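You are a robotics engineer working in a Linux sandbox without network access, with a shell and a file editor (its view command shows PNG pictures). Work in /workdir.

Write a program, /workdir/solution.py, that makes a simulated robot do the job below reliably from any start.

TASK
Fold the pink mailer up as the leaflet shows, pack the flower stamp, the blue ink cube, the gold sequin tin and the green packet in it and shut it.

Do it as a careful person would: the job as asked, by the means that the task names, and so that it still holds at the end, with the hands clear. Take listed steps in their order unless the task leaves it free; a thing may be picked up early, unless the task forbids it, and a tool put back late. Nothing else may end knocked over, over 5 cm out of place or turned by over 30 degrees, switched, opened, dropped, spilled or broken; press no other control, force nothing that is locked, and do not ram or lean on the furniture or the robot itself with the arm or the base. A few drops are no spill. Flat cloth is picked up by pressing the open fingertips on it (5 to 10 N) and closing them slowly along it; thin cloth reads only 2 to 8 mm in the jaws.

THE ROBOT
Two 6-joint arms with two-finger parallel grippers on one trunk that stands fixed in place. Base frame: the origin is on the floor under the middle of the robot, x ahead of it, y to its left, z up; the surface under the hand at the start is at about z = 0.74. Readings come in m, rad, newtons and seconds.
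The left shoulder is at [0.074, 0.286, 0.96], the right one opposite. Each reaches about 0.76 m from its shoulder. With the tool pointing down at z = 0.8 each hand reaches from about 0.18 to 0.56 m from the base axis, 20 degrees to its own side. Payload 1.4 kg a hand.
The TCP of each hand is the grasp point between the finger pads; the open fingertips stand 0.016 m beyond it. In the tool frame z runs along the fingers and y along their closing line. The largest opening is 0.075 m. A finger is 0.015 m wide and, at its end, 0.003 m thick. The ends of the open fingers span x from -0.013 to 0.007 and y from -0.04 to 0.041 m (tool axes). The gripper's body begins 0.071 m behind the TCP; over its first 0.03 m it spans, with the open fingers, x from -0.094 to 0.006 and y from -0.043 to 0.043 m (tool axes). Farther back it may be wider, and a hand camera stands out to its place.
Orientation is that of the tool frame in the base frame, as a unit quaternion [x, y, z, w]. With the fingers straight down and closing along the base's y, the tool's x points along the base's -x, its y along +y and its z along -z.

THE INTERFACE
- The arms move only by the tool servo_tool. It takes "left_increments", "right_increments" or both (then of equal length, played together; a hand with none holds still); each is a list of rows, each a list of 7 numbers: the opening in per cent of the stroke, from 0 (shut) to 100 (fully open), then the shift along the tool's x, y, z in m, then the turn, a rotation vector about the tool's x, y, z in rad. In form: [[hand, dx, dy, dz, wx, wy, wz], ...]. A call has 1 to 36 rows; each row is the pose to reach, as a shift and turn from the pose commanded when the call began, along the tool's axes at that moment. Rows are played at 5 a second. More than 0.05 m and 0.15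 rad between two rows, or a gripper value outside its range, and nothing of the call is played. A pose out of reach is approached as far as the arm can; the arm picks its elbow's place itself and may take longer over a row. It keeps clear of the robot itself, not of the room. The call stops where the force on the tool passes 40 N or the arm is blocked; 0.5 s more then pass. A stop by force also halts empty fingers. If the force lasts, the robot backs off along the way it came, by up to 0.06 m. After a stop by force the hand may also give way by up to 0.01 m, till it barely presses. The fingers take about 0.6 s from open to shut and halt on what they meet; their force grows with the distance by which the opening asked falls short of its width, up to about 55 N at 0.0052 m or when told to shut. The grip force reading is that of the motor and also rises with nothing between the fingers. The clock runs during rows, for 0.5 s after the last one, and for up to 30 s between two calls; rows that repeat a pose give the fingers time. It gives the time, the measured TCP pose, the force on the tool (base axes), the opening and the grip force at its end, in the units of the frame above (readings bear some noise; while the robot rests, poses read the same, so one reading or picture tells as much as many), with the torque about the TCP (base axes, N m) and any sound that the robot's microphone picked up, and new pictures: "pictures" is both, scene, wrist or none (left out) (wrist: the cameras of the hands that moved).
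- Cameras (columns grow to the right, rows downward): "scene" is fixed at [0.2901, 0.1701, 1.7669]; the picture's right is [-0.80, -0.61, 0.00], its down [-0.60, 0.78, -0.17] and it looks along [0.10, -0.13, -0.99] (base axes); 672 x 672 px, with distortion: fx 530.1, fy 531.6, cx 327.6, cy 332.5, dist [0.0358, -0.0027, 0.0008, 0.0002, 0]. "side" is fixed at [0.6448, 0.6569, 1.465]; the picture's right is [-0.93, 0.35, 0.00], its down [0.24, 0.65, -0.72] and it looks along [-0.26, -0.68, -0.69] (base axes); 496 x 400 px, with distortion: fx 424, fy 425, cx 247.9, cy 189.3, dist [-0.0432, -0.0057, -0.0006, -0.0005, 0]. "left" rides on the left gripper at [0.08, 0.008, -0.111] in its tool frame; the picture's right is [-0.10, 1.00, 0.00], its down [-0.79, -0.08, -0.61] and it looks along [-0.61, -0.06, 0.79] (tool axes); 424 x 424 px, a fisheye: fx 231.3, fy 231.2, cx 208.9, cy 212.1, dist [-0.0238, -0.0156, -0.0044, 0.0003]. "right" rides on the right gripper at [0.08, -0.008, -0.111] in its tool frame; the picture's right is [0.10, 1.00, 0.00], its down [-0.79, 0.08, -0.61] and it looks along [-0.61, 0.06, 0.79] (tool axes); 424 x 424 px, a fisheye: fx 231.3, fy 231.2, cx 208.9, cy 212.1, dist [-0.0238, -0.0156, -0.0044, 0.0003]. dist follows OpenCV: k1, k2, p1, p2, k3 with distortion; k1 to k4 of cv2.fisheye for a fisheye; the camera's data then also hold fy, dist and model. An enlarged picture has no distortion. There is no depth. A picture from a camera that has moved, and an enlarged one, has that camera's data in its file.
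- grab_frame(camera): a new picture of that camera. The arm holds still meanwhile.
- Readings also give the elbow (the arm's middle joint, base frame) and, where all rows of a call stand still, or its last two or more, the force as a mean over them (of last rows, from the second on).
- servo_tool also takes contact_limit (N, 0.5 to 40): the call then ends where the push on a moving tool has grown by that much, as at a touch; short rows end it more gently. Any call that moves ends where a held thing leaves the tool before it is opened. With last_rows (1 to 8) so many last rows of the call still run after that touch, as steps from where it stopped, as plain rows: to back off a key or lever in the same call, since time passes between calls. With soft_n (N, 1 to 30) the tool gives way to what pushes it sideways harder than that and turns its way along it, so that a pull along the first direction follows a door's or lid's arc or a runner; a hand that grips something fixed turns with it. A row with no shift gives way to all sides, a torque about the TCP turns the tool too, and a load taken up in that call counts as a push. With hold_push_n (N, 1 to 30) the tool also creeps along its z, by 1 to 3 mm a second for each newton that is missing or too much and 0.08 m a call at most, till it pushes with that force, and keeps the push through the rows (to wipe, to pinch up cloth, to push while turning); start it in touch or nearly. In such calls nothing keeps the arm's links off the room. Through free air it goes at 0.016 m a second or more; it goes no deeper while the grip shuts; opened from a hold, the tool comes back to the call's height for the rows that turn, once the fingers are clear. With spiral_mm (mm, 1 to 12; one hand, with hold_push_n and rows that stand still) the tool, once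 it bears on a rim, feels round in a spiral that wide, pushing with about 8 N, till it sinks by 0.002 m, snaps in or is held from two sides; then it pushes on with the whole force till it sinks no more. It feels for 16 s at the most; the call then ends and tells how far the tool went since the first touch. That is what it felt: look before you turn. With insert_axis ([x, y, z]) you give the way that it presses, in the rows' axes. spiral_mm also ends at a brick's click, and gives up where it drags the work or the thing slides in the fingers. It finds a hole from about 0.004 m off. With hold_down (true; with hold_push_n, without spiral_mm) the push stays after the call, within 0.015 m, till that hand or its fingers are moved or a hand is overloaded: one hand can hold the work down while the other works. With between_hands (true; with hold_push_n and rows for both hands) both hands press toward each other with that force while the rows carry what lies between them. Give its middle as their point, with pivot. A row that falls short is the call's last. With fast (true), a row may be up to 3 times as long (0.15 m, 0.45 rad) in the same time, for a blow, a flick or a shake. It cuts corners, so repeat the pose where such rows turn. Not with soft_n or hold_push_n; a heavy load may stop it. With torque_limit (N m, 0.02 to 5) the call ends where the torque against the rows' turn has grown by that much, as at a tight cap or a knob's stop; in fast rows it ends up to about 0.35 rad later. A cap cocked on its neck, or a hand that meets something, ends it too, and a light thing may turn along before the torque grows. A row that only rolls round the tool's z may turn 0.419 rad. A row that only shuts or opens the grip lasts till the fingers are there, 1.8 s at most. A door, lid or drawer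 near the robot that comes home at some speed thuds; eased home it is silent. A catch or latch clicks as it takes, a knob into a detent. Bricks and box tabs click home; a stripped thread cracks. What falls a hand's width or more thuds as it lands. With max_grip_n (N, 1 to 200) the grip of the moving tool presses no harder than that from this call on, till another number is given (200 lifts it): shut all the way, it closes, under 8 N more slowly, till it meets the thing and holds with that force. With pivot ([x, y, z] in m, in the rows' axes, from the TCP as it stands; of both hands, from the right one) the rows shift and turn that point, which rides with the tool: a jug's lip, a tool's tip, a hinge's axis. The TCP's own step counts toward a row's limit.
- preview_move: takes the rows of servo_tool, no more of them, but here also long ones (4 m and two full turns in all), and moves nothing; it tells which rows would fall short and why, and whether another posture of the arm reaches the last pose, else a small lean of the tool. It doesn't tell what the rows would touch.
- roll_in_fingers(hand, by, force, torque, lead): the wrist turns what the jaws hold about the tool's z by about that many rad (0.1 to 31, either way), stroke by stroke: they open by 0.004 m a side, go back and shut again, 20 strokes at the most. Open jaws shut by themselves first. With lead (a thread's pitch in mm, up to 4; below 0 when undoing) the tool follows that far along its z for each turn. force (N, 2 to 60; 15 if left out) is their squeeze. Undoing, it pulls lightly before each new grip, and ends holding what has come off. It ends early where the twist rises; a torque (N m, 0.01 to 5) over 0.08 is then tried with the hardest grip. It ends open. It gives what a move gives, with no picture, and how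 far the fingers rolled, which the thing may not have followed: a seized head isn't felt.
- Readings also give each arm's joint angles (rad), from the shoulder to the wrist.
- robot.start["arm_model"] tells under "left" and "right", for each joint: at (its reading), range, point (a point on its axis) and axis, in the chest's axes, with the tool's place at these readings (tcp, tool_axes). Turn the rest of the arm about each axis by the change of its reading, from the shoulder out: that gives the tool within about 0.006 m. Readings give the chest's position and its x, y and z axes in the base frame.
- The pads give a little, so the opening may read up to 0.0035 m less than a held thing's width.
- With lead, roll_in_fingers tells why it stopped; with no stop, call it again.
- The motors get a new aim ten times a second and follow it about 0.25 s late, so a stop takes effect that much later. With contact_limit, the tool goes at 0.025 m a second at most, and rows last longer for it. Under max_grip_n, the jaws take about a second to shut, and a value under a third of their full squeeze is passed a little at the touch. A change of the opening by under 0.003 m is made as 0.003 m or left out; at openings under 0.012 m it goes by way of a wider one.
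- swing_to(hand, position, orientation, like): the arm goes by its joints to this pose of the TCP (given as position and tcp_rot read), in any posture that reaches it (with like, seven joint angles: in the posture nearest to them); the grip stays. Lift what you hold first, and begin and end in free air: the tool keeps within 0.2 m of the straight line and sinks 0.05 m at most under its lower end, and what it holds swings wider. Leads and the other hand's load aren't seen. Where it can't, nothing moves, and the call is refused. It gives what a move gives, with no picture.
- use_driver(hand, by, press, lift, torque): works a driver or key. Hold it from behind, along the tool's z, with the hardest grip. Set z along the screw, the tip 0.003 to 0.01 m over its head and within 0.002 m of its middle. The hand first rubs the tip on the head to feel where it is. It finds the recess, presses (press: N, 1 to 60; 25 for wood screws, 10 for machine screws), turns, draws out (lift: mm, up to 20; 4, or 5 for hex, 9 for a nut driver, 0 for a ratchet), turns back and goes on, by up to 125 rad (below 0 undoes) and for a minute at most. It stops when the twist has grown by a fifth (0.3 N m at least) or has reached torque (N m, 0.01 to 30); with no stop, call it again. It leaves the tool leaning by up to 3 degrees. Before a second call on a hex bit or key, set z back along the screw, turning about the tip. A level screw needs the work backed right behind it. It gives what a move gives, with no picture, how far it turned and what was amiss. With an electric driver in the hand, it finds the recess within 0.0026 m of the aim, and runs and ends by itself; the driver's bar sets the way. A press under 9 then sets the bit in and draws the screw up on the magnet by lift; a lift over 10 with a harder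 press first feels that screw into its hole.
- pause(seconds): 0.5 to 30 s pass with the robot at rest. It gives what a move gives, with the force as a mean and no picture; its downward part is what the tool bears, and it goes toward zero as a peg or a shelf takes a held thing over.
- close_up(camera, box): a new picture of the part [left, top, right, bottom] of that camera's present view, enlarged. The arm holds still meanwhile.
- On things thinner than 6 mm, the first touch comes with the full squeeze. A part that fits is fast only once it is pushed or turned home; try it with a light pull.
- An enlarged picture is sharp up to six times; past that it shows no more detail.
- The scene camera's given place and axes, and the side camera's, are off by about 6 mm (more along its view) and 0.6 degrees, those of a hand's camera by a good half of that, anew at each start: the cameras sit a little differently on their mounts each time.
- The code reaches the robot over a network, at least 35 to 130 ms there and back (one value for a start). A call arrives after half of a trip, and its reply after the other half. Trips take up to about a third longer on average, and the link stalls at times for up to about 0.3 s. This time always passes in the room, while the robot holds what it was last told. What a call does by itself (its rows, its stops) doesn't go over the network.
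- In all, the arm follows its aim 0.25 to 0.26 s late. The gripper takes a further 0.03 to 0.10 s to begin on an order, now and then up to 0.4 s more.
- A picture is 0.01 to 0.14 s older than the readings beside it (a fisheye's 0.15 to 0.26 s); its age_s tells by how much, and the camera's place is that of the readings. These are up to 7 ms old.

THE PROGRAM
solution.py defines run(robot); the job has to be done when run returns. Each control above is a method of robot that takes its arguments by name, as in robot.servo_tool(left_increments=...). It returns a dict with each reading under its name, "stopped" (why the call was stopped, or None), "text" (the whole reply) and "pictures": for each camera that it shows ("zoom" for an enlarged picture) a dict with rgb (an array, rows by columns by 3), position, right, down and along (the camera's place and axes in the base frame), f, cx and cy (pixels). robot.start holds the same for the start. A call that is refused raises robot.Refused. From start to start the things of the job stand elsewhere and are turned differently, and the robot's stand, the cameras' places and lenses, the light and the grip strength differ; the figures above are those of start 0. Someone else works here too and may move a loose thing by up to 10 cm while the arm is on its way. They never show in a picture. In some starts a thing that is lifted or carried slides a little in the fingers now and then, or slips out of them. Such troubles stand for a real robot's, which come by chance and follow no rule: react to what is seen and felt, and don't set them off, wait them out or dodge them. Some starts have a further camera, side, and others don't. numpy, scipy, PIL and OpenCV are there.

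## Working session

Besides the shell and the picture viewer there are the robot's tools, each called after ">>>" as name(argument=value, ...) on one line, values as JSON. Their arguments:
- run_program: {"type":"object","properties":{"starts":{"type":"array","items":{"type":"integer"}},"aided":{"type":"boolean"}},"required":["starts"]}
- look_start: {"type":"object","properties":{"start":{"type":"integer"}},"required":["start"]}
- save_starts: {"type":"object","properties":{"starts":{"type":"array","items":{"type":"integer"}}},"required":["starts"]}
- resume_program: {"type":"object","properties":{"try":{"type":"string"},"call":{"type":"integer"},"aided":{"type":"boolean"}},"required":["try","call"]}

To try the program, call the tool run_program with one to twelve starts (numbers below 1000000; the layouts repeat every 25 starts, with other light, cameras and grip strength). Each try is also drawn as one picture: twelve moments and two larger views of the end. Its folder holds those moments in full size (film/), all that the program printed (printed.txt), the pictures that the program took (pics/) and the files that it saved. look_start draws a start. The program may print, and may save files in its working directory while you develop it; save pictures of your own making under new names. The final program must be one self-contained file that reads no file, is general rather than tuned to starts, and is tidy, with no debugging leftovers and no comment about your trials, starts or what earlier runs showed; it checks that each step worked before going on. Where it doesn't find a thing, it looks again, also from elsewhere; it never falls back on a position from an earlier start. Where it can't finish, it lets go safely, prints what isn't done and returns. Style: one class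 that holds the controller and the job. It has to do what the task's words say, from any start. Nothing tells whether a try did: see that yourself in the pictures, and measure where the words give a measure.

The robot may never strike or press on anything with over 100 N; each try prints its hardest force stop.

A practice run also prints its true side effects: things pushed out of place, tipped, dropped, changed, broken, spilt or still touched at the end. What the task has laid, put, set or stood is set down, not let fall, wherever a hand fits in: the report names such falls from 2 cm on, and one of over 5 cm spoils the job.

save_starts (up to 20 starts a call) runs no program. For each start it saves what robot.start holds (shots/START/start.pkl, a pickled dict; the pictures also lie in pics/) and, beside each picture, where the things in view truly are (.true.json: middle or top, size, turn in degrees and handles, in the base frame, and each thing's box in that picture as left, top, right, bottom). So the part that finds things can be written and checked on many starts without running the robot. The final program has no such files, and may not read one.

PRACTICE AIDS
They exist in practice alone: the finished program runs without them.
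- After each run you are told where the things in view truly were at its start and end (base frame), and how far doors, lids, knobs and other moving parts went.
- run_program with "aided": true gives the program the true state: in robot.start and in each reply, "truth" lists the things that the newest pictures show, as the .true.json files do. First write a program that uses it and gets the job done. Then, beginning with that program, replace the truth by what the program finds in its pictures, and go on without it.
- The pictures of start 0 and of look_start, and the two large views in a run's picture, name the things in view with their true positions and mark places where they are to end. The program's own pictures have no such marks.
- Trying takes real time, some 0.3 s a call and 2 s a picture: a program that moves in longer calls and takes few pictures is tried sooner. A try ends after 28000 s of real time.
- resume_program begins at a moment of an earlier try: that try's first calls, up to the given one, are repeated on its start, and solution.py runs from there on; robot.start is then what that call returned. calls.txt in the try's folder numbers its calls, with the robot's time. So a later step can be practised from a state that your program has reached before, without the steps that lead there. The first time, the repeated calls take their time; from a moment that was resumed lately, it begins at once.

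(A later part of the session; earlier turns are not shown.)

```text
start 2016: the program ran to its end; ended at 865 s after 552 calls; force stops 0; side effects: none; picture: runs/118_start2016/film.png
truly, at the start (base frame, m): pink mailer middle [0.311, 0.08, 0.741], turned -53.0 degrees; flower stamp middle [0.539, -0.148, 0.757], turned -19.0 degrees; pink mailer inside top [0.314, 0.082, 0.743], turned -53.0 degrees; blue ink cube middle [0.57, -0.082, 0.757], turned -33.0 degrees; gold sequin tin middle [0.602, -0.015, 0.757], turned -25.0 degrees; green packet middle [0.633, 0.051, 0.757], turned -21.0 degrees; pink mailer left back ear middle [0.311, 0.232, 0.741], turned to 0.0 degrees (shut 90.0, open 0.0); pink mailer back wall middle [0.385, 0.135, 0.741], turned to -0.0 degrees (shut 90.0, open 0.0); pink mailer left lid wing middle [0.393, 0.279, 0.741], turned to 0.0 degrees (shut 90.0, open 0.0); pink mailer lid middle [0.458, 0.19, 0.741], turned to -0.0 degrees (shut 90.0, open 0.0); pink mailer left outer wall middle [0.233, 0.184, 0.741], turned to 0.0 degrees (shut 90.0, open 0.0); pink mailer left wall top middle [0.212, 0.211, 0.741], turned to 0.0 degrees (shut 90.0, open 0.0); pink mailer right front ear middle [0.311, -0.073, 0.741], turned to -0.0 degrees (shut 90.0, open 0.0); pink mailer left inner wall middle [0.191, 0.239, 0.741], turned to 0.0 degrees (shut 90.0, open 0.0); pink mailer right wall top middle [0.409, -0.052, 0.741], turned to 0.0 degrees (shut 90.0, open 0.0); pink mailer right back ear middle [0.457, 0.037, 0.741], turned to 0.0 degrees (shut 90.0, open 0.0)
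truly, at the end (base frame, m): pink mailer middle [0.415, 0.068, 0.741], turned -81.0 degrees; flower stamp middle [0.442, 0.106, 0.751], turned 9.0 degrees; pink mailer inside top [0.419, 0.068, 0.743], turned -81.0 degrees; blue ink cube middle [0.457, 0.037, 0.751], turned -81.0 degrees; gold sequin tin middle [0.381, 0.096, 0.751], turned -86.0 degrees; green packet middle [0.403, 0.033, 0.751], turned 9.0 degrees; pink mailer right wall top middle [0.429, -0.026, 0.805], turned to 86.8 degrees (shut 90.0, open 0.0); pink mailer left wall top middle [0.4, 0.162, 0.804], turned to 92.2 degrees (shut 90.0, open 0.0); pink mailer right outer wall middle [0.43, -0.03, 0.773], turned to 89.6 degrees (shut 90.0, open 0.0); pink mailer right front ear middle [0.395, -0.032, 0.772], turned to 89.5 degrees (shut 90.0, open 0.0); pink mailer right lid wing middle [0.429, -0.019, 0.779], turned to 89.1 degrees (shut 90.0, open 0.0); pink mailer right inner wall middle [0.429, -0.023, 0.774], turned to 92.5 degrees (shut 90.0, open 0.0); pink mailer left outer wall middle [0.4, 0.165, 0.773], turned to 89.6 degrees (shut 90.0, open 0.0); pink mailer left lid wing middle [0.402, 0.154, 0.779], turned to 90.4 degrees (shut 90.0, open 0.0); pink mailer left inner wall middle [0.401, 0.158, 0.773], turned to 87.1 degrees (shut 90.0, open 0.0); pink mailer left front ear middle [0.366, 0.157, 0.772], turned to 89.5 degrees (shut 90.0, open 0.0)
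truly, parts that move: pink mailer left back ear turns from 90 (shut) to 0 (open) degrees: 0 at the start, -67.6 to 153.4 on the way, 89.5 at the end; pink mailer back wall turns from 90 (shut) to 0 (open) degrees: -0 at the start, -0.1 to 92.2 on the way, 89.3 at the end; pink mailer left lid wing turns from 90 (shut) to 0 (open) degrees: 0 at the start, 0 to 155.2 on the way, 90.4 at the end; pink mailer lid turns from 90 (shut) to 0 (open) degrees: -0 at the start, -27.6 to 91.5 on the way, 91.5 at the end; pink mailer left outer wall turns from 90 (shut) to 0 (open) degrees: 0 at the start, 0 to 90.4 on the way, 89.6 at the end; pink mailer left wall top turns from 90 (shut) to 0 (open) degrees: 0 at the start, 0 to 98.3 on the way, 92.2 at the end; pink mailer right front ear turns from 90 (shut) to 0 (open) degrees: -0 at the start, -63.9 to 154.7 on the way, 89.5 at the end; pink mailer left inner wall turns from 90 (shut) to 0 (open) degrees: 0 at the start, 0 to 106.9 on the way, 87.1 at the end
== 0 finding the blank @0 t=0.0 real=0
   {'fold': [410.0, 180.0, 10.0], 'flat': [335.0, 180.0, 12.0], 'pack': [405.0, 60.0, 8.0]} [306.9  77.4  36.9] None
== 1 fetching far goods @27 t=24.5 real=41
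== 2 laying the blank out @53 t=75.7 real=123
== 3 the back wall @66 t=91.3 real=154
== 4 the front wall @133 t=199.8 real=369
== 5 the left ears @155 t=236.5 real=430
== 6 the right ears @178 t=287.3 real=539
== 7 the right wall @201 t=339.0 real=646
== 8 the left wall @251 t=411.5 real=823
== 9 bringing the box near @292 t=473.1 real=964
== 10 packing the flower stamp @309 t=495.9 real=1010
== 11 packing the blue ink cube @341 t=539.1 real=1078
== 12 packing the gold sequin tin @373 t=581.3 real=1146
== 13 packing the green packet @417 t=644.8 real=1246
== 14 the right wing @467 t=717.9 real=1353
== 15 the left wing @493 t=762.8 real=1440
== 16 shutting the lid @508 t=790.9 real=1487

start 2017: the program ran to its end; ended at 802 s after 513 calls; force stops 0; side effects: none; picture: runs/118_start2017/film.png
truly, at the start (base frame, m): pink mailer middle [0.418, 0.045, 0.741], turned -100.0 degrees; flower stamp middle [0.643, -0.295, 0.757], turned 91.0 degrees; pink mailer inside top [0.422, 0.044, 0.743], turned -100.0 degrees; blue ink cube middle [0.571, -0.289, 0.757], turned 77.0 degrees; gold sequin tin middle [0.497, -0.283, 0.757], turned 85.0 degrees; green packet middle [0.424, -0.277, 0.757], turned 89.0 degrees; pink mailer front wall middle [0.326, 0.061, 0.741], turned to 0.0 degrees (shut 90.0, open 0.0); pink mailer right front ear middle [0.306, -0.059, 0.741], turned to -0.0 degrees (shut 90.0, open 0.0); pink mailer right inner wall middle [0.383, -0.151, 0.741], turned to 0.0 degrees (shut 90.0, open 0.0); pink mailer right wall top middle [0.389, -0.117, 0.741], turned to 0.0 degrees (shut 90.0, open 0.0); pink mailer left front ear middle [0.349, 0.182, 0.741], turned to -0.0 degrees (shut 90.0, open 0.0); pink mailer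 right outer wall middle [0.395, -0.083, 0.741], turned to 0.0 degrees (shut 90.0, open 0.0); pink mailer left outer wall middle [0.44, 0.173, 0.741], turned to 0.0 degrees (shut 90.0, open 0.0); pink mailer right back ear middle [0.487, -0.091, 0.741], turned to 0.0 degrees (shut 90.0, open 0.0); swap goods board middle [0.534, -0.286, 0.744], turned 85.0 degrees; pink mailer back wall middle [0.509, 0.029, 0.741], turned to -0.0 degrees (shut 90.0, open 0.0)
truly, at the end (base frame, m): pink mailer middle [0.414, 0.069, 0.741], turned -82.0 degrees; flower stamp middle [0.444, 0.106, 0.751], turned 95.0 degrees; pink mailer inside top [0.418, 0.069, 0.743], turned -82.0 degrees; blue ink cube middle [0.457, 0.041, 0.751], turned 95.0 degrees; gold sequin tin middle [0.382, 0.098, 0.751], turned 93.0 degrees; green packet middle [0.39, 0.031, 0.751], turned 97.0 degrees; pink mailer right wall top middle [0.427, -0.025, 0.805], turned to 90.2 degrees (shut 90.0, open 0.0); pink mailer left wall top middle [0.402, 0.163, 0.804], turned to 91.1 degrees (shut 90.0, open 0.0); pink mailer right outer wall middle [0.427, -0.029, 0.773], turned to 89.6 degrees (shut 90.0, open 0.0); pink mailer right front ear middle [0.393, -0.03, 0.772], turned to 89.5 degrees (shut 90.0, open 0.0); pink mailer left outer wall middle [0.401, 0.167, 0.773], turned to 89.6 degrees (shut 90.0, open 0.0); pink mailer right lid wing middle [0.426, -0.018, 0.779], turned to 89.1 degrees (shut 90.0, open 0.0); pink mailer right inner wall middle [0.426, -0.022, 0.773], turned to 89.2 degrees (shut 90.0, open 0.0); pink mailer left inner wall middle [0.402, 0.16, 0.773], turned to 88.2 degrees (shut 90.0, open 0.0); pink mailer left lid wing middle [0.403, 0.155, 0.779], turned to 91.0 degrees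 (shut 90.0, open 0.0); pink mailer left front ear middle [0.368, 0.159, 0.772], turned to 89.5 degrees (shut 90.0, open 0.0)
truly, parts that move: pink mailer front wall turns from 90 (shut) to 0 (open) degrees: 0 at the start, -0.3 to 157.5 on the way, 89.7 at the end; pink mailer right front ear turns from 90 (shut) to 0 (open) degrees: -0 at the start, -67 to 153.6 on the way, 89.5 at the end; pink mailer right inner wall turns from 90 (shut) to 0 (open) degrees: 0 at the start, 0 to 104.8 on the way, 89.2 at the end; pink mailer right wall top turns from 90 (shut) to 0 (open) degrees: 0 at the start, -0.3 to 98.2 on the way, 90.2 at the end; pink mailer left front ear turns from 90 (shut) to 0 (open) degrees: -0 at the start, -67 to 157.5 on the way, 89.5 at the end; pink mailer right outer wall turns from 90 (shut) to 0 (open) degrees: 0 at the start, -14 to 90.4 on the way, 89.6 at the end; pink mailer left outer wall turns from 90 (shut) to 0 (open) degrees: 0 at the start, 0 to 90.4 on the way, 89.6 at the end; pink mailer right back ear turns from 90 (shut) to 0 (open) degrees: 0 at the start, -73.1 to 147 on the way, 89.5 at the end
== 0 finding the blank @0 t=0.0 real=0
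   {'fold': [410.0, 120.0, 7.0], 'flat': [375.0, 120.0, 4.0], 'pack': [405.0, 60.0, 8.0]} [414.1  45.7  -9.9] None
== 1 fetching far goods @27 t=25.7 real=42
== 2 laying the blank out @36 t=43.5 real=76
== 3 the back wall @49 t=61.4 real=103
== 4 the front wall @115 t=168.4 real=299
== 5 the left ears @136 t=204.6 real=357
== 6 the right ears @159 t=255.6 real=459
== 7 the right wall @182 t=307.6 real=560
== 8 the left wall @230 t=378.6 real=716
== 9 bringing the box near @271 t=440.5 real=849
== 10 packing the flower stamp @288 t=462.2 real=881
== 11 packing the blue ink cube @320 t=505.5 real=945
== 12 packing the gold sequin tin @352 t=547.1 real=1000
== 13 packing the green packet @390 t=600.1 real=1077
== 14 the right wing @428 t=652.1 real=1152
== 15 the left wing @455 t=698.6 real=1247
== 16 shutting the lid @470 t=727.3 real=1302

start 2018: the program ran to its end; ended at 562 s after 330 calls; force stops 0; side effects: none; picture: runs/118_start2018/film.png
truly, at the start (base frame, m): pink mailer middle [0.406, 0.087, 0.741], turned -104.0 degrees; flower stamp middle [0.485, -0.135, 0.757], turned -140.0 degrees; pink mailer inside top [0.41, 0.086, 0.743], turned -104.0 degrees; blue ink cube middle [0.526, -0.195, 0.757], turned -154.0 degrees; gold sequin tin middle [0.568, -0.256, 0.757], turned -146.0 degrees; green packet middle [0.609, -0.316, 0.757], turned -142.0 degrees; pink mailer right front ear middle [0.288, -0.011, 0.741], turned to -0.0 degrees (shut 90.0, open 0.0); pink mailer front wall middle [0.316, 0.108, 0.741], turned to 0.0 degrees (shut 90.0, open 0.0); pink mailer right outer wall middle [0.376, -0.04, 0.741], turned to 0.0 degrees (shut 90.0, open 0.0); pink mailer right inner wall middle [0.359, -0.107, 0.741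], turned to 0.0 degrees (shut 90.0, open 0.0); pink mailer right wall top middle [0.367, -0.074, 0.741], turned to 0.0 degrees (shut 90.0, open 0.0); pink mailer left front ear middle [0.346, 0.227, 0.741], turned to -0.0 degrees (shut 90.0, open 0.0); pink mailer right back ear middle [0.466, -0.054, 0.741], turned to 0.0 degrees (shut 90.0, open 0.0); pink mailer back wall middle [0.497, 0.065, 0.741], turned to -0.0 degrees (shut 90.0, open 0.0); pink mailer left outer wall middle [0.437, 0.213, 0.741], turned to 0.0 degrees (shut 90.0, open 0.0); swap goods board middle [0.547, -0.226, 0.744], turned -146.0 degrees
truly, at the end (base frame, m): pink mailer middle [0.382, 0.18, 0.741], turned -83.0 degrees; flower stamp middle [0.485, -0.135, 0.757], turned -140.0 degrees; pink mailer inside top [0.386, 0.181, 0.743], turned -83.0 degrees; blue ink cube middle [0.526, -0.195, 0.757], turned -154.0 degrees; gold sequin tin middle [0.568, -0.256, 0.757], turned -146.0 degrees; green packet middle [0.609, -0.316, 0.757], turned -142.0 degrees; pink mailer right inner wall middle [0.396, 0.063, 0.818], turned to 73.2 degrees (shut 90.0, open 0.0); pink mailer right wall top middle [0.399, 0.042, 0.794], turned to 12.6 degrees (shut 90.0, open 0.0); pink mailer left lid wing middle [0.463, 0.301, 0.86], turned to 0.9 degrees (shut 90.0, open 0.0); pink mailer left inner wall middle [0.358, 0.378, 0.742], turned to 0.1 degrees (shut 90.0, open 0.0); pink mailer left wall top middle [0.362, 0.344, 0.742], turned to 0.4 degrees (shut 90.0, open 0.0); pink mailer right outer wall middle [0.396, 0.063, 0.766], turned to 51.3 degrees (shut 90.0, open 0.0); pink mailer right lid wing middle [0.49, 0.082, 0.86], turned to 0.2 degrees (shut 90.0, open 0.0); pink mailer left back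 ear middle [0.409, 0.281, 0.776], turned to 84.9 degrees (shut 90.0, open 0.0); pink mailer right front ear middle [0.36, 0.081, 0.771], turned to 89.3 degrees (shut 90.0, open 0.0); pink mailer left outer wall middle [0.366, 0.309, 0.742], turned to 0.3 degrees (shut 90.0, open 0.0)
truly, parts that move: pink mailer right front ear turns from 90 (shut) to 0 (open) degrees: -0 at the start, -65.1 to 153.2 on the way, 89.3 at the end; pink mailer front wall turns from 90 (shut) to 0 (open) degrees: 0 at the start, -0.3 to 156.9 on the way, 90.5 at the end; pink mailer right outer wall turns from 90 (shut) to 0 (open) degrees: 0 at the start, -4.6 to 90.4 on the way, 51.3 at the end; pink mailer right inner wall turns from 90 (shut) to 0 (open) degrees: 0 at the start, 0 to 123.2 on the way, 73.2 at the end; pink mailer right wall top turns from 90 (shut) to 0 (open) degrees: 0 at the start, -8.8 to 70.7 on the way, 12.6 at the end; pink mailer left front ear turns from 90 (shut) to 0 (open) degrees: -0 at the start, -65.1 to 159.3 on the way, 93.1 at the end; pink mailer right back ear turns from 90 (shut) to 0 (open) degrees: 0 at the start, -23.3 to 151.8 on the way, 87 at the end; pink mailer back wall turns from 90 (shut) to 0 (open) degrees: -0 at the start, -0.1 to 92.2 on the way, 80.8 at the end
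== 0 finding the blank @0 t=0.0 real=0
   {'fold': [405.0, 180.0, 7.0], 'flat': [365.0, 190.0, 4.0], 'pack': [405.0, 60.0, 8.0]} [407.   88.8 -13.3] None
== 1 fetching far goods @27 t=27.3 real=47
== 2 laying the blank out @30 t=32.3 real=61
== 3 the back wall @43 t=53.0 real=92
== 4 the front wall @108 t=162.7 real=285
== 5 the left ears @129 t=200.9 real=345
== 6 the right ears @152 t=253.6 real=449
== 7 the right wall @175 t=307.2 real=552
Trouble with the right wall: the right wall's tabs did not click.
Trouble with the right wall: the right hand does not hold the card.
Trouble with the right wall: the right hand does not hold the card.
Trouble with the right wall: the right hand does not hold the card.
GAVE UP

start 2019: the program ran to its end; ended at 779 s after 500 calls; force stops 0; side effects: none; picture: runs/118_start2019/film.png
truly, at the start (base frame, m): pink mailer middle [0.386, 0.206, 0.741], turned -69.0 degrees; flower stamp middle [0.436, -0.151, 0.757], turned -137.0 degrees; pink mailer inside top [0.389, 0.208, 0.743], turned -69.0 degrees; blue ink cube middle [0.48, -0.209, 0.757], turned -151.0 degrees; gold sequin tin middle [0.525, -0.268, 0.757], turned -143.0 degrees; green packet middle [0.569, -0.326, 0.757], turned -139.0 degrees; swap goods board middle [0.502, -0.238, 0.744], turned -143.0 degrees; pink mailer front wall middle [0.299, 0.174, 0.741], turned to 0.0 degrees (shut 90.0, open 0.0); pink mailer right front ear middle [0.343, 0.059, 0.741], turned to -0.0 degrees (shut 90.0, open 0.0); pink mailer right inner wall middle [0.456, 0.02, 0.741], turned to 0.0 degrees (shut 90.0, open 0.0); pink mailer right outer wall middle [0.432, 0.085, 0.741], turned to 0.0 degrees (shut 90.0, open 0.0); pink mailer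 right wall top middle [0.444, 0.052, 0.741], turned to 0.0 degrees (shut 90.0, open 0.0); pink mailer left front ear middle [0.257, 0.288, 0.741], turned to -0.0 degrees (shut 90.0, open 0.0); pink mailer left outer wall middle [0.34, 0.328, 0.741], turned to 0.0 degrees (shut 90.0, open 0.0); pink mailer back wall middle [0.473, 0.239, 0.741], turned to -0.0 degrees (shut 90.0, open 0.0); pink mailer right back ear middle [0.515, 0.124, 0.741], turned to 0.0 degrees (shut 90.0, open 0.0)
truly, at the end (base frame, m): pink mailer middle [0.417, 0.073, 0.741], turned -83.0 degrees; pink mailer inside top [0.421, 0.073, 0.743], turned -83.0 degrees; blue ink cube middle [0.462, 0.044, 0.751], turned -171.0 degrees; green packet middle [0.402, 0.037, 0.751], turned -173.0 degrees; pink mailer right wall top middle [0.428, -0.022, 0.805], turned to 87.3 degrees (shut 90.0, open 0.0); pink mailer left wall top middle [0.406, 0.167, 0.804], turned to 92.8 degrees (shut 90.0, open 0.0); pink mailer right outer wall middle [0.429, -0.025, 0.773], turned to 89.6 degrees (shut 90.0, open 0.0); pink mailer left outer wall middle [0.406, 0.171, 0.773], turned to 89.6 degrees (shut 90.0, open 0.0); pink mailer right front ear middle [0.394, -0.026, 0.772], turned to 89.5 degrees (shut 90.0, open 0.0); pink mailer right lid wing middle [0.428, -0.014, 0.779], turned to 89.1 degrees (shut 90.0, open 0.0); pink mailer right inner wall middle [0.428, -0.018, 0.774], turned to 92.1 degrees (shut 90.0, open 0.0); pink mailer left lid wing middle [0.408, 0.159, 0.779], turned to 90.2 degrees (shut 90.0, open 0.0); pink mailer left inner wall middle [0.406, 0.163, 0.773], turned to 86.6 degrees (shut 90.0, open 0.0); pink mailer left front ear middle [0.372, 0.163, 0.772], turned to 89.5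 degrees (shut 90.0, open 0.0); pink mailer left back ear middle [0.439, 0.171, 0.771], turned to 89.6 degrees (shut 90.0, open 0.0); pink mailer right back ear middle [0.462, -0.018, 0.771], turned to 89.5 degrees (shut 90.0, open 0.0)
truly, parts that move: pink mailer front wall turns from 90 (shut) to 0 (open) degrees: 0 at the start, 0 to 157.3 on the way, 89.5 at the end; pink mailer right front ear turns from 90 (shut) to 0 (open) degrees: -0 at the start, -66.4 to 153.2 on the way, 89.5 at the end; pink mailer right inner wall turns from 90 (shut) to 0 (open) degrees: 0 at the start, 0 to 111.7 on the way, 92.1 at the end; pink mailer right outer wall turns from 90 (shut) to 0 (open) degrees: 0 at the start, -13.6 to 90.4 on the way, 89.6 at the end; pink mailer right wall top turns from 90 (shut) to 0 (open) degrees: 0 at the start, -0.2 to 99.2 on the way, 87.3 at the end; pink mailer left front ear turns from 90 (shut) to 0 (open) degrees: -0 at the start, -66.4 to 156.8 on the way, 89.5 at the end; pink mailer left outer wall turns from 90 (shut) to 0 (open) degrees: 0 at the start, 0 to 90.4 on the way, 89.6 at the end; pink mailer back wall turns from 90 (shut) to 0 (open) degrees: -0 at the start, -0.1 to 92.2 on the way, 89.3 at the end
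== 0 finding the blank @0 t=0.0 real=0
   {'fold': [410.0, 170.0, 7.0], 'flat': [365.0, 170.0, 8.0], 'pack': [405.0, 60.0, 8.0]} [380.6 204.2  20.9] None
== 1 fetching far goods @27 t=25.6 real=49
== 2 laying the blank out @36 t=42.5 real=81
== 3 the back wall @49 t=58.1 real=110
== 4 the front wall @115 t=164.8 real=321
== 5 the left ears @136 t=201.1 real=383
== 6 the right ears @159 t=252.1 real=479
== 7 the right wall @182 t=304.0 real=576
== 8 the left wall @231 t=377.4 real=742
== 9 bringing the box near @271 t=439.1 real=869
== 10 packing the flower stamp @288 t=462.6 real=906
== 11 packing the blue ink cube @320 t=505.4 real=969
== 12 packing the gold sequin tin @352 t=545.5 real=1025
== 13 packing the green packet @384 t=587.6 real=1080
== 14 the right wing @416 t=629.4 real=1140
== 15 the left wing @442 t=675.6 real=1236
== 16 shutting the lid @457 t=704.5 real=1290

start 2020: the program ran to its end; ended at 829 s after 549 calls; force stops 0; side effects: none; picture: runs/118_start2020/film.png
truly, at the start (base frame, m): pink mailer middle [0.394, 0.186, 0.741], turned -63.0 degrees; flower stamp middle [0.416, -0.323, 0.757], turned 40.0 degrees; pink mailer inside top [0.397, 0.188, 0.743], turned -63.0 degrees; blue ink cube middle [0.376, -0.262, 0.757], turned 26.0 degrees; gold sequin tin middle [0.335, -0.201, 0.757], turned 34.0 degrees; green packet middle [0.294, -0.14, 0.757], turned 38.0 degrees; swap goods board middle [0.355, -0.231, 0.744], turned 34.0 degrees; pink mailer right front ear middle [0.368, 0.035, 0.741], turned to -0.0 degrees (shut 90.0, open 0.0); pink mailer front wall middle [0.311, 0.143, 0.741], turned to 0.0 degrees (shut 90.0, open 0.0); pink mailer right outer wall middle [0.453, 0.07, 0.741], turned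 to 0.0 degrees (shut 90.0, open 0.0); pink mailer right wall top middle [0.469, 0.039, 0.741], turned to 0.0 degrees (shut 90.0, open 0.0); pink mailer left front ear middle [0.256, 0.252, 0.741], turned to -0.0 degrees (shut 90.0, open 0.0); pink mailer right inner wall middle [0.485, 0.009, 0.741], turned to 0.0 degrees (shut 90.0, open 0.0); pink mailer left outer wall middle [0.334, 0.301, 0.741], turned to 0.0 degrees (shut 90.0, open 0.0); pink mailer right back ear middle [0.531, 0.119, 0.741], turned to 0.0 degrees (shut 90.0, open 0.0); pink mailer back wall middle [0.477, 0.229, 0.741], turned to -0.0 degrees (shut 90.0, open 0.0)
truly, at the end (base frame, m): pink mailer middle [0.412, 0.069, 0.741], turned -84.0 degrees; flower stamp middle [0.437, 0.106, 0.751], turned 7.0 degrees; pink mailer inside top [0.416, 0.069, 0.743], turned -84.0 degrees; blue ink cube middle [0.452, 0.039, 0.751], turned 4.0 degrees; gold sequin tin middle [0.381, 0.1, 0.751], turned 40.0 degrees; green packet middle [0.393, 0.032, 0.751], turned 5.0 degrees; pink mailer left wall top middle [0.401, 0.163, 0.804], turned to 91.8 degrees (shut 90.0, open 0.0); pink mailer left outer wall middle [0.401, 0.167, 0.773], turned to 89.6 degrees (shut 90.0, open 0.0); pink mailer right wall top middle [0.422, -0.026, 0.805], turned to 88.5 degrees (shut 90.0, open 0.0); pink mailer left front ear middle [0.367, 0.159, 0.772], turned to 89.5 degrees (shut 90.0, open 0.0); pink mailer left lid wing middle [0.403, 0.155, 0.779], turned to 90.3 degrees (shut 90.0, open 0.0); pink mailer left inner wall middle [0.402, 0.159, 0.773], turned to 87.6 degrees (shut 90.0, open 0.0); pink mailer left back ear middle [0.435, 0.167, 0.771], turned to 89.6 degrees (shut 90.0, open 0.0); pink mailer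 right outer wall middle [0.423, -0.029, 0.773], turned to 89.6 degrees (shut 90.0, open 0.0); pink mailer right front ear middle [0.388, -0.03, 0.772], turned to 89.5 degrees (shut 90.0, open 0.0); pink mailer right lid wing middle [0.422, -0.017, 0.779], turned to 91.0 degrees (shut 90.0, open 0.0)
truly, parts that move: pink mailer right front ear turns from 90 (shut) to 0 (open) degrees: -0 at the start, -68.1 to 152.5 on the way, 89.5 at the end; pink mailer front wall turns from 90 (shut) to 0 (open) degrees: 0 at the start, 0 to 157.9 on the way, 89.5 at the end; pink mailer right outer wall turns from 90 (shut) to 0 (open) degrees: 0 at the start, -11.8 to 90.4 on the way, 89.6 at the end; pink mailer right wall top turns from 90 (shut) to 0 (open) degrees: 0 at the start, -0.3 to 98.1 on the way, 88.5 at the end; pink mailer left front ear turns from 90 (shut) to 0 (open) degrees: -0 at the start, -68.1 to 156.2 on the way, 89.5 at the end; pink mailer right inner wall turns from 90 (shut) to 0 (open) degrees: 0 at the start, 0 to 111 on the way, 90.8 at the end; pink mailer left outer wall turns from 90 (shut) to 0 (open) degrees: 0 at the start, 0 to 90.4 on the way, 89.6 at the end; pink mailer right back ear turns from 90 (shut) to 0 (open) degrees: 0 at the start, -69.3 to 147.5 on the way, 89.5 at the end
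== 0 finding the blank @0 t=0.0 real=0
   {'fold': [410.0, 120.0, 7.0], 'flat': [365.0, 130.0, 12.0], 'pack': [405.0, 60.0, 8.0]} [395.8 184.5  27.3] None
== 1 fetching far goods @27 t=25.7 real=45
== 2 laying the blank out @36 t=42.4 real=75
== 3 the back wall @62 t=72.3 real=126
== 4 the front wall @130 t=180.0 real=333
== 5 the left ears @152 t=217.1 real=387
== 6 the right ears @175 t=268.5 real=490
== 7 the right wall @198 t=320.6 real=595
== 8 the left wall @246 t=391.7 real=759
== 9 bringing the box near @286 t=452.9 real=888
== 10 packing the flower stamp @303 t=474.5 real=921
Trouble with packing the flower stamp: the right hand does not hold the good.
== 11 packing the blue ink cube @366 t=553.2 real=1021
== 12 packing the gold sequin tin @398 t=593.9 real=1077
== 13 packing the green packet @430 t=636.1 real=1133
== 14 the right wing @462 t=678.0 real=1195
== 15 the left wing @488 t=723.0 real=1281
== 16 shutting the lid @503 t=751.4 real=1333
```

```bash
cd /workdir; awk '/^== 6/,0' runs/118_start2018/log.txt | grep -v "^  File" | sed 's/ q=.*//' | cut -c1-190 | head -120
```

```text
== 6 the right ears @152 t=253.6 real=449
#153 t=258.6 hold_front l tip=[-58.8  54.9  33. ] err=[ 0.5 -0.1  1. ] rot=0.2 F=[0.4 0.2 1.3] gap=40.0
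#154 t=261.4 pinch l tip=[-61.7  55.1  31.7] err=[-0.2  0.1 -0.3] rot=0.2 F=[-0.9 -0.3  0.1] gap=2.4
#155 t=262.4 hold_front l tip=[-62.   55.6  31.1] err=[-0.5  0.6 -0.9] rot=0.3 F=[ 1.7 -0.6  8.3] gap=2.4
  look10 #159 share=0.84 box=[399.6 183.6   5.4]  
     all front=94 back=65 lid=-13 LFE=99 LBE=95 RFE=-37 RBE=-9 6.7s
#160 t=267.1 fold_ear r tip=[-108.  -122.    33.9] err=[-0.8  1.1  0.1] rot=0.4 F=[-0.2 -1.4  0.2] gap=0.0
#161 t=271.0 fold_ear r tip=[-35.4 -59.1  29.7] err=[-3.8  1.5  0.2] rot=0.9 F=[-0.1 -1.5  0.1] gap=0.0
#163 t=279.1 fold_ear r tip=[ -19.6 -138.   102.3] err=[-0.1  0.6 -1.3] rot=0.6 F=[ 0.9  0.1 -1.7] gap=0.0
#164 t=283.7 fold_ear r tip=[ 119.1 -121.5   25. ] err=[-1.1  0.2  1. ] rot=0.3 F=[-0.3 -0.2 -0. ] gap=0.0
#165 t=289.0 fold_ear r tip=[ 58.  -58.3  42.7] err=[1.3 2.4 0.1] rot=0.7 F=[-1.1 -1.2  0.4] gap=0.0
#167 t=298.0 fold_ear r tip=[  38.9 -139.9  119.8] err=[ 0.2  0.6 -0.6] rot=0.3 F=[ 0.4 -0.8 -1.4] gap=0.0
#168 t=301.3 rest r tip=[ -12.7 -198.2  129.6] err=[-1.3  1.7 -0.4] rot=0.2 F=[-2.1 -1.4  0.4] gap=75.1
#169 t=302.9 release l tip=[-60.2  54.8  31.4] err=[ 0.  -0.5 -0.4] rot=0.3 F=[-0.5  0.2 -0.9] gap=32.4
#170 t=304.4 withdraw l tip=[-62.1  93.9  88. ] err=[-2.2 -1.5 -1.1] rot=0.2 F=[-0.5  0.  -0.2] gap=32.4
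#171 t=305.8 rest l tip=[ -8.5 198.6 130.2] err=[ 0.1 -1.4  0.2] rot=0.3 F=[-0.7 -1.3 -0.2] gap=74.8
  look11 #175 share=0.86 box=[399.6 183.8   5.6]  back=61 RFE=95 RBE=98
     all front=94 back=61 lid=-11 LFE=98 LBE=94 LW=2 RFE=95 RBE=98 6.1s
== 7 the right wall @175 t=307.2 real=552
#176 t=312.1 hold_front l tip=[-60.   54.1  32.1] err=[-0.7 -0.9  0.1] rot=0.2 F=[ 0.7 -0.5 -0.5] gap=40.5
#177 t=315.1 pinch l tip=[-61.9  55.3  31.6] err=[-0.3  0.3 -0.4] rot=0.2 F=[-0.6 -0.4  0.2] gap=2.4
#178 t=316.2 hold_front l tip=[-62.7  55.2  31.1] err=[-1.2  0.2 -0.8] rot=0.1 F=[ 0.1 -0.2  4.2] gap=2.4
  look12 #182 share=0.81 box=[397.9 183.6   5.8]  back=62
     all front=94 back=62 lid=-12 LFE=99 LBE=95 LW=2 RFE=95 RBE=95 8.0s
#183 t=322.5 right_back r tip=[ 107.4 -166.8   44.8] err=[0.  1.2 1.5] rot=0.3 F=[-0.8 -0.   1.2] gap=0.0
#184 t=324.3 right_back r tip=[106.5 -83.3  43.6] err=[-1.  -0.3  0.3] rot=0.2 F=[-1.2 -0.4  1.1] gap=0.0
#185 t=326.5 right_back r tip=[ 60.7 -84.   40.4] err=[ 0.4 -1.  -1.2] rot=0.1 F=[ 4.1 -1.5  0.4] gap=0.0
#186 t=328.2 right_back r tip=[  84.6 -167.9   42.1] err=[-0.   0.1 -2. ] rot=0.1 F=[ 1.6  0.4 -1.8] gap=0.0
#187 t=330.8 roll_side r tip=[  -8.  -249.6   12.7] err=[-0.   0.4  0.7] rot=0.3 F=[-1.5  0.1  1.8] gap=0.0
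#188 t=331.9 roll_side l tip=[-61.5  60.2  36.2] err=[ 0.   1.  -0.9] rot=0.7 F=[-2.3 -0.8  0.3] gap=2.4
#189 t=333.4 roll_side r tip=[  -8.8 -213.6    9.3] err=[-0.8  0.4  0.3] rot=0.2 F=[-0.9 -0.2  0.6] gap=0.0
#190 t=335.2 roll_side l tip=[-64.2  55.6  30.6] err=[-2.7  0.6 -1.4] rot=0.2 F=[1.1 0.9 6.1] gap=2.4
#191 t=341.5 roll_side r tip=[ -4.8 -79.5  86.1] err=[3.2 4.9 4.7] rot=1.9 F=[-1.5 -0.6  2.7] gap=61.3
#192 t=344.8 roll_side r tip=[ -4.1 -80.6  30.7] err=[3.9 3.8 4.2] rot=1.4 F=[-0.6 -1.1  2.8] gap=32.9
#193 t=346.6 squeeze_side r tip=[ -3.2 -87.8  25. ] err=[4.9 8.  2.9] rot=2.1 F=[0.6 1.2 2.6] gap=30.2
#194 t=348.8 squeeze_side r tip=[ -9.9 -97.6  34.6] err=[-1.9 -3.8 -5.4] rot=1.1 F=[-0.  -0.3 -4.3] gap=8.4
#195 t=350.2 draw_down r tip=[ -9.8 -97.   33. ] err=[-1.8 -3.1 -1.6] rot=0.8 F=[ 1.4  1.4 -0.5] gap=8.9
#196 t=351.3 draw_down r tip=[-10.  -97.2  31.5] err=[-2.  -3.4 -0. ] rot=0.9 F=[-0.2 -0.3  0.5] gap=8.9
#197 t=352.3 draw_down r tip=[ -9.  -96.4  30.1] err=[-1.  -2.6  1.5] rot=0.5 F=[-0.4 -1.   1.5] gap=8.9
#198 t=353.4 draw_down r tip=[ -8.6 -95.6  27. ] err=[-0.6 -1.8  1.4] rot=0.3 F=[-0.3 -0.4  1.7] gap=8.9
#199 t=354.4 draw_down r tip=[ -8.6 -94.6  26.1] err=[-0.6 -0.8  3.6] rot=0.2 F=[-0.7 -1.2  4.2] gap=8.9
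#200 t=355.4 draw_down r tip=[ -7.9 -94.6  25.1] err=[ 0.1 -0.8  5.5] rot=0.1 F=[-0.8 -0.7  6.2] gap=8.9
#201 t=356.5 draw_down r tip=[ -8.2 -95.1  23.7] err=[-0.2 -1.2  7.1] rot=0.2 F=[-0.8  0.1 11.7] gap=8.9
#202 t=357.5 draw_down r tip=[ -7.5 -95.7  23.3] err=[ 0.5 -1.9  9.8] rot=0.5 F=[-1.8 -1.2 16.6] gap=8.9
#203 t=358.6 draw_down r tip=[ -7.6 -96.2  22.4] err=[ 0.4 -2.4 11.8] rot=0.6 F=[-3.6 -1.6 18.4] gap=8.9
#204 t=359.6 draw_down r tip=[ -6.2 -94.8  26. ] err=[ 1.8 -1.   3.6] rot=0.6 F=[-1.9 -1.8  3.8] gap=8.9
#205 t=360.9 draw_down r tip=[ -5.4 -92.3  22.6] err=[2.7 2.6 2.6] rot=0.6 F=[ 0.1 -0.9  0.4] gap=30.0
#206 t=362.3 draw_down r tip=[ -8.5 -94.3  97.5] err=[-0.5  0.6 -2.5] rot=0.4 F=[ 1.7  1.3 -0.5] gap=30.0
#207 t=366.1 press_top r tip=[ -3.2 -92.2  77.7] err=[ 0.8 -0.3  1.7] rot=0.5 F=[0.4 1.4 1. ] gap=0.0
#208 t=367.2 press_top r tip=[ -2.8 -91.   71.8] err=[1.3 0.9 3.8] rot=0.7 F=[-0.9  0.5  3.2] gap=0.0
#209 t=368.2 press_top r tip=[ -2.7 -90.1  70.9] err=[1.3 1.7 5.9] rot=0.8 F=[-1.4  1.4  6.6] gap=0.0
#210 t=369.4 press_top r tip=[ -2.6 -88.3  69.7] err=[1.4 3.5 7.7] rot=1.1 F=[-2.9  0.7  7.6] gap=0.0
#211 t=370.4 press_top r tip=[ -1.  -86.2  68.4] err=[3.  5.7 9.4] rot=1.8 F=[-4.2  3.8 12. ] gap=0.0
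#212 t=371.5 press_top r tip=[ -1.7 -84.8  66.8] err=[ 2.3  7.  10.8] rot=1.8 F=[-4.5  1.4 10.6] gap=0.0
#213 t=372.5 press_top r tip=[ -1.6 -83.   65.3] err=[ 2.4  8.9 12.3] rot=2.2 F=[-5.3  4.1 14.3] gap=0.0
#214 t=373.5 press_top r tip=[ -0.5 -82.4  65.1] err=[ 3.5  9.5 15.1] rot=2.4 F=[-6.9  1.5 16.6] gap=0.0
#215 t=374.6 press_top r tip=[  0.  -83.2  64.4] err=[ 4.   8.6 17.4] rot=2.7 F=[-7.6  3.  20.1] gap=0.0
#216 t=375.6 press_top r tip=[  0.4 -83.6  63.7] err=[ 4.4  8.3 19.7] rot=2.8 F=[-8.2  3.7 22.2] gap=0.0
#217 t=377.0 press_top r tip=[ -3.2 -92.8  98.5] err=[ 0.8 -0.9 -1.5] rot=0.4 F=[-1.3 -2.1  0.5] gap=0.0
Traceback (most recent call last):
RuntimeError: the right wall's tabs did not click

#218 t=378.7 release r tip=[ -3.8 -93.4  99.6] err=[ 0.2 -1.5 -0.4] rot=0.4 F=[ 0.4 -0.1  0. ] gap=32.1
#219 t=379.9 withdraw r tip=[-23.7 -91.1 144.8] err=[ 0.6  0.8 -0.9] rot=0.1 F=[ 1.7  3.5 -0.3] gap=32.1
#220 t=381.0 rise r tip=[-24.  -90.9 145.3] err=[ 0.3  0.9 -0.4] rot=0.2 F=[ 0.7  1.2 -0.2] gap=32.1
#221 t=382.7 rest r tip=[ -12.  -200.3  129.2] err=[ 0.9 -0.4 -0.8] rot=0.4 F=[-0.7  0.4  0.7] gap=74.8
#222 t=384.5 release l tip=[-62.   54.1  32.2] err=[-0.5 -0.9  0.2] rot=0.3 F=[-0.1 -0.1 -0.2] gap=32.1
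#223 t=385.8 withdraw l tip=[-62.6  83.9  71. ] err=[-1.1  0.2 -1.9] rot=0.4 F=[ 0.3 -0.2 -0.4] gap=32.1
#224 t=387.1 rise l tip=[-62.1  83.5 113.1] err=[-0.6 -0.2 -1.9] rot=0.2 F=[-0.4 -0.3 -0.3] gap=32.1
#225 t=388.5 rest l tip=[ -7.9 199.1 129.9] err=[-0.7 -1.  -0.1] rot=0.4 F=[1.4 0.1 0.4] gap=74.5
  look13 #229 share=0.84 box=[395.3 180.9   5.8]  RO=51 RT=53 RI=57
     all front=94 back=82 lid=-14 LFE=98 LBE=95 LW=2 RFE=95 RBE=95 RO=51 RT=53 RI=57 7.0s
#230 t=394.6 hold_front l tip=[-59.9  54.1  32. ] err=[-0.9 -0.9 -0. ] rot=0.3 F=[ 1.  -0.2  0.5] gap=39.7
#231 t=397.2 pinch l tip=[-62.   54.3  31.7] err=[-0.5 -0.7 -0.3] rot=0.4 F=[ 0.2 -0.   0.1] gap=2.4
#232 t=398.2 hold_front l tip=[-62.3  55.3  30.9] err=[-0.8  0.3 -1.1] rot=0.3 F=[ 1.  -0.   8.4] gap=2.4
  look14 #236 share=0.80 box=[394.2 180.9   6. ]  back=82
     all front=94 back=82 lid=-13 LFE=99 LBE=97 LW=2 RFE=95 RBE=96 RO=51 RT=54 RI=56 7.3s
#237 t=404.6 right_back r tip=[ 107.7 -167.8   45.3] err=[0.3 0.2 2.1] rot=0.5 F=[-0.3  0.7  0.3] gap=0.0
#238 t=406.5 right_back r tip=[106.7 -83.8  43.8] err=[-0.8 -0.8  0.6] rot=0.2 F=[-0.9 -1.9  0.6] gap=0.0
#239 t=408.7 right_back r tip=[ 62.6 -84.1  42.3] err=[ 2.3 -1.1  0.7] rot=0.9 F=[ 5.9 -2.   0.7] gap=0.0
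#240 t=410.3 right_back r tip=[  84.8 -168.3   43.3] err=[ 0.2 -0.3 -0.8] rot=0.5 F=[ 0.3  0.4 -0.2] gap=0.0
#241 t=413.0 roll_side r tip=[  -9.2 -111.1   53. ] err=[-1.2 -0.3  0.1] rot=0.4 F=[-0.8 -0.4  1.2] gap=75.1
#242 t=415.0 roll_side r tip=[ -8.7 -82.7  78.5] err=[-0.7 -2.2 -2.4] rot=0.5 F=[-0.4 -2.   0.3] gap=75.1
#243 t=419.2 roll_side r tip=[ -3.4 -75.5  41.7] err=[ 4.6  8.8 15.2] rot=2.6 F=[-6.  -2.1 18.4] gap=57.0
#244 t=420.4 squeeze_side r tip=[ -2.9 -76.3  40.7] err=[ 5.1 19.5 18.6] rot=4.6 F=[-7.5  0.5 22. ] gap=57.0
#245 t=422.6 squeeze_side r tip=[ -2.2 -76.1  43.9] err=[ 5.8 17.8  3.9] rot=4.3 F=[-1.7  1.5  0.6] gap=56.7
#246 t=423.7 squeeze_side r tip=[ -2.5 -76.7  43.5] err=[ 5.5 18.1  3.5] rot=4.2 F=[-1.1  3.   0.6] gap=56.7
#247 t=425.1 squeeze_side r tip=[ -2.7 -76.9  39.4] err=[ 5.4 19.  17.4] rot=4.5 F=[-6.1  0.4 20.1] gap=56.4
#248 t=427.4 squeeze_side r tip=[ -2.1 -76.9  43.3] err=[ 5.9 16.9  3.3] rot=4.1 F=[-0.8  2.7  0.3] gap=56.4
#249 t=428.5 squeeze_side r tip=[ -3.2 -77.9  42.8] err=[ 4.8 16.9  2.8] rot=4.0 F=[-1.8  0.6  0.1] gap=56.4
#250 t=430.5 squeeze_side r tip=[ -3.  -78.4  37.2] err=[ 5.  17.5 15.1] rot=4.2 F=[-5.2  0.4 19.1] gap=55.6
#251 t=432.7 squeeze_side r tip=[ -1.6 -79.3  43.1] err=[ 6.4 14.5  3.1] rot=3.8 F=[-0.8  1.7 -0.2] gap=55.6
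#252 t=433.7 squeeze_side r tip=[ -2.3 -79.4  42.7] err=[ 5.7 15.4  2.7] rot=3.7 F=[0.7 3.4 0.1] gap=55.6
Traceback (most recent call last):
RuntimeError: the right hand does not hold the card

#253 t=435.6 release r tip=[ -7.6 -93.6  40.3] err=[0.4 1.2 0.3] rot=0.4 F=[-1.6 -0.9  0.1] gap=61.6
#254 t=436.8 withdraw r tip=[-27.4 -93.2  84. ] err=[ 1.   1.6 -1.7] rot=0.3 F=[1.3 0.8 0.2] gap=61.6
#255 t=438.0 rise r tip=[-27.7 -94.6 112.2] err=[ 0.7  0.2 -2.8] rot=0.2 F=[-0.3 -0.6 -0.8] gap=61.6
#256 t=441.6 rest r tip=[ -13.3 -200.2  130. ] err=[ 0.2 -0.4  0. ] rot=0.4 F=[-0.8 -0.7 -0. ] gap=74.5
#257 t=443.2 release l tip=[-60.4  53.8  32.4] err=[-0.3 -1.2  0.3] rot=0.5 F=[-0.1  0.1  0.3] gap=32.4
#258 t=444.5 withdraw l tip=[-61.8  83.7  72.5] err=[-1.7  0.  -0.5] rot=0.2 F=[ 0.1 -0.6 -0.7] gap=32.4
#259 t=445.7 rise l tip=[-60.6  84.1 113.7] err=[-0.5  0.4 -1.3] rot=0.1 F=[-0.3  0.2 -0.7] gap=32.4
#260 t=447.2 rest l tip=[ -7.5 200.9 129.6] err=[-1.   0.8 -0.4] rot=0.3 F=[-1.1  0.  -0. ] gap=75.1
  look15 #264 share=0.88 box=[392.4 179.2   5.8]  RO=51 RT=23 RI=61
     all front=94 back=83 lid=-14 LFE=98 LBE=96 LW=2 RFE=95 RBE=96 RO=51 RT=23 RI=61 7.3s
#265 t=453.1 hold_front l tip=[-58.8  54.5  31.7] err=[ 0.4 -0.5 -0.3] rot=0.3 F=[-0.  -0.2  0.2] gap=39.7
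#266 t=456.1 pinch l tip=[-61.7  54.8  31.3] err=[-0.2 -0.3 -0.7] rot=0.1 F=[ 0.7  0.9 -0.3] gap=2.4
#267 t=457.2 hold_front l tip=[-63.   56.   30.6] err=[-1.5  1.  -1.4] rot=0.1 F=[ 1.4 -0.1  5.6] gap=2.4
  look16 #271 share=0.82 box=[390.1 179.3   5.9]  back=81
```

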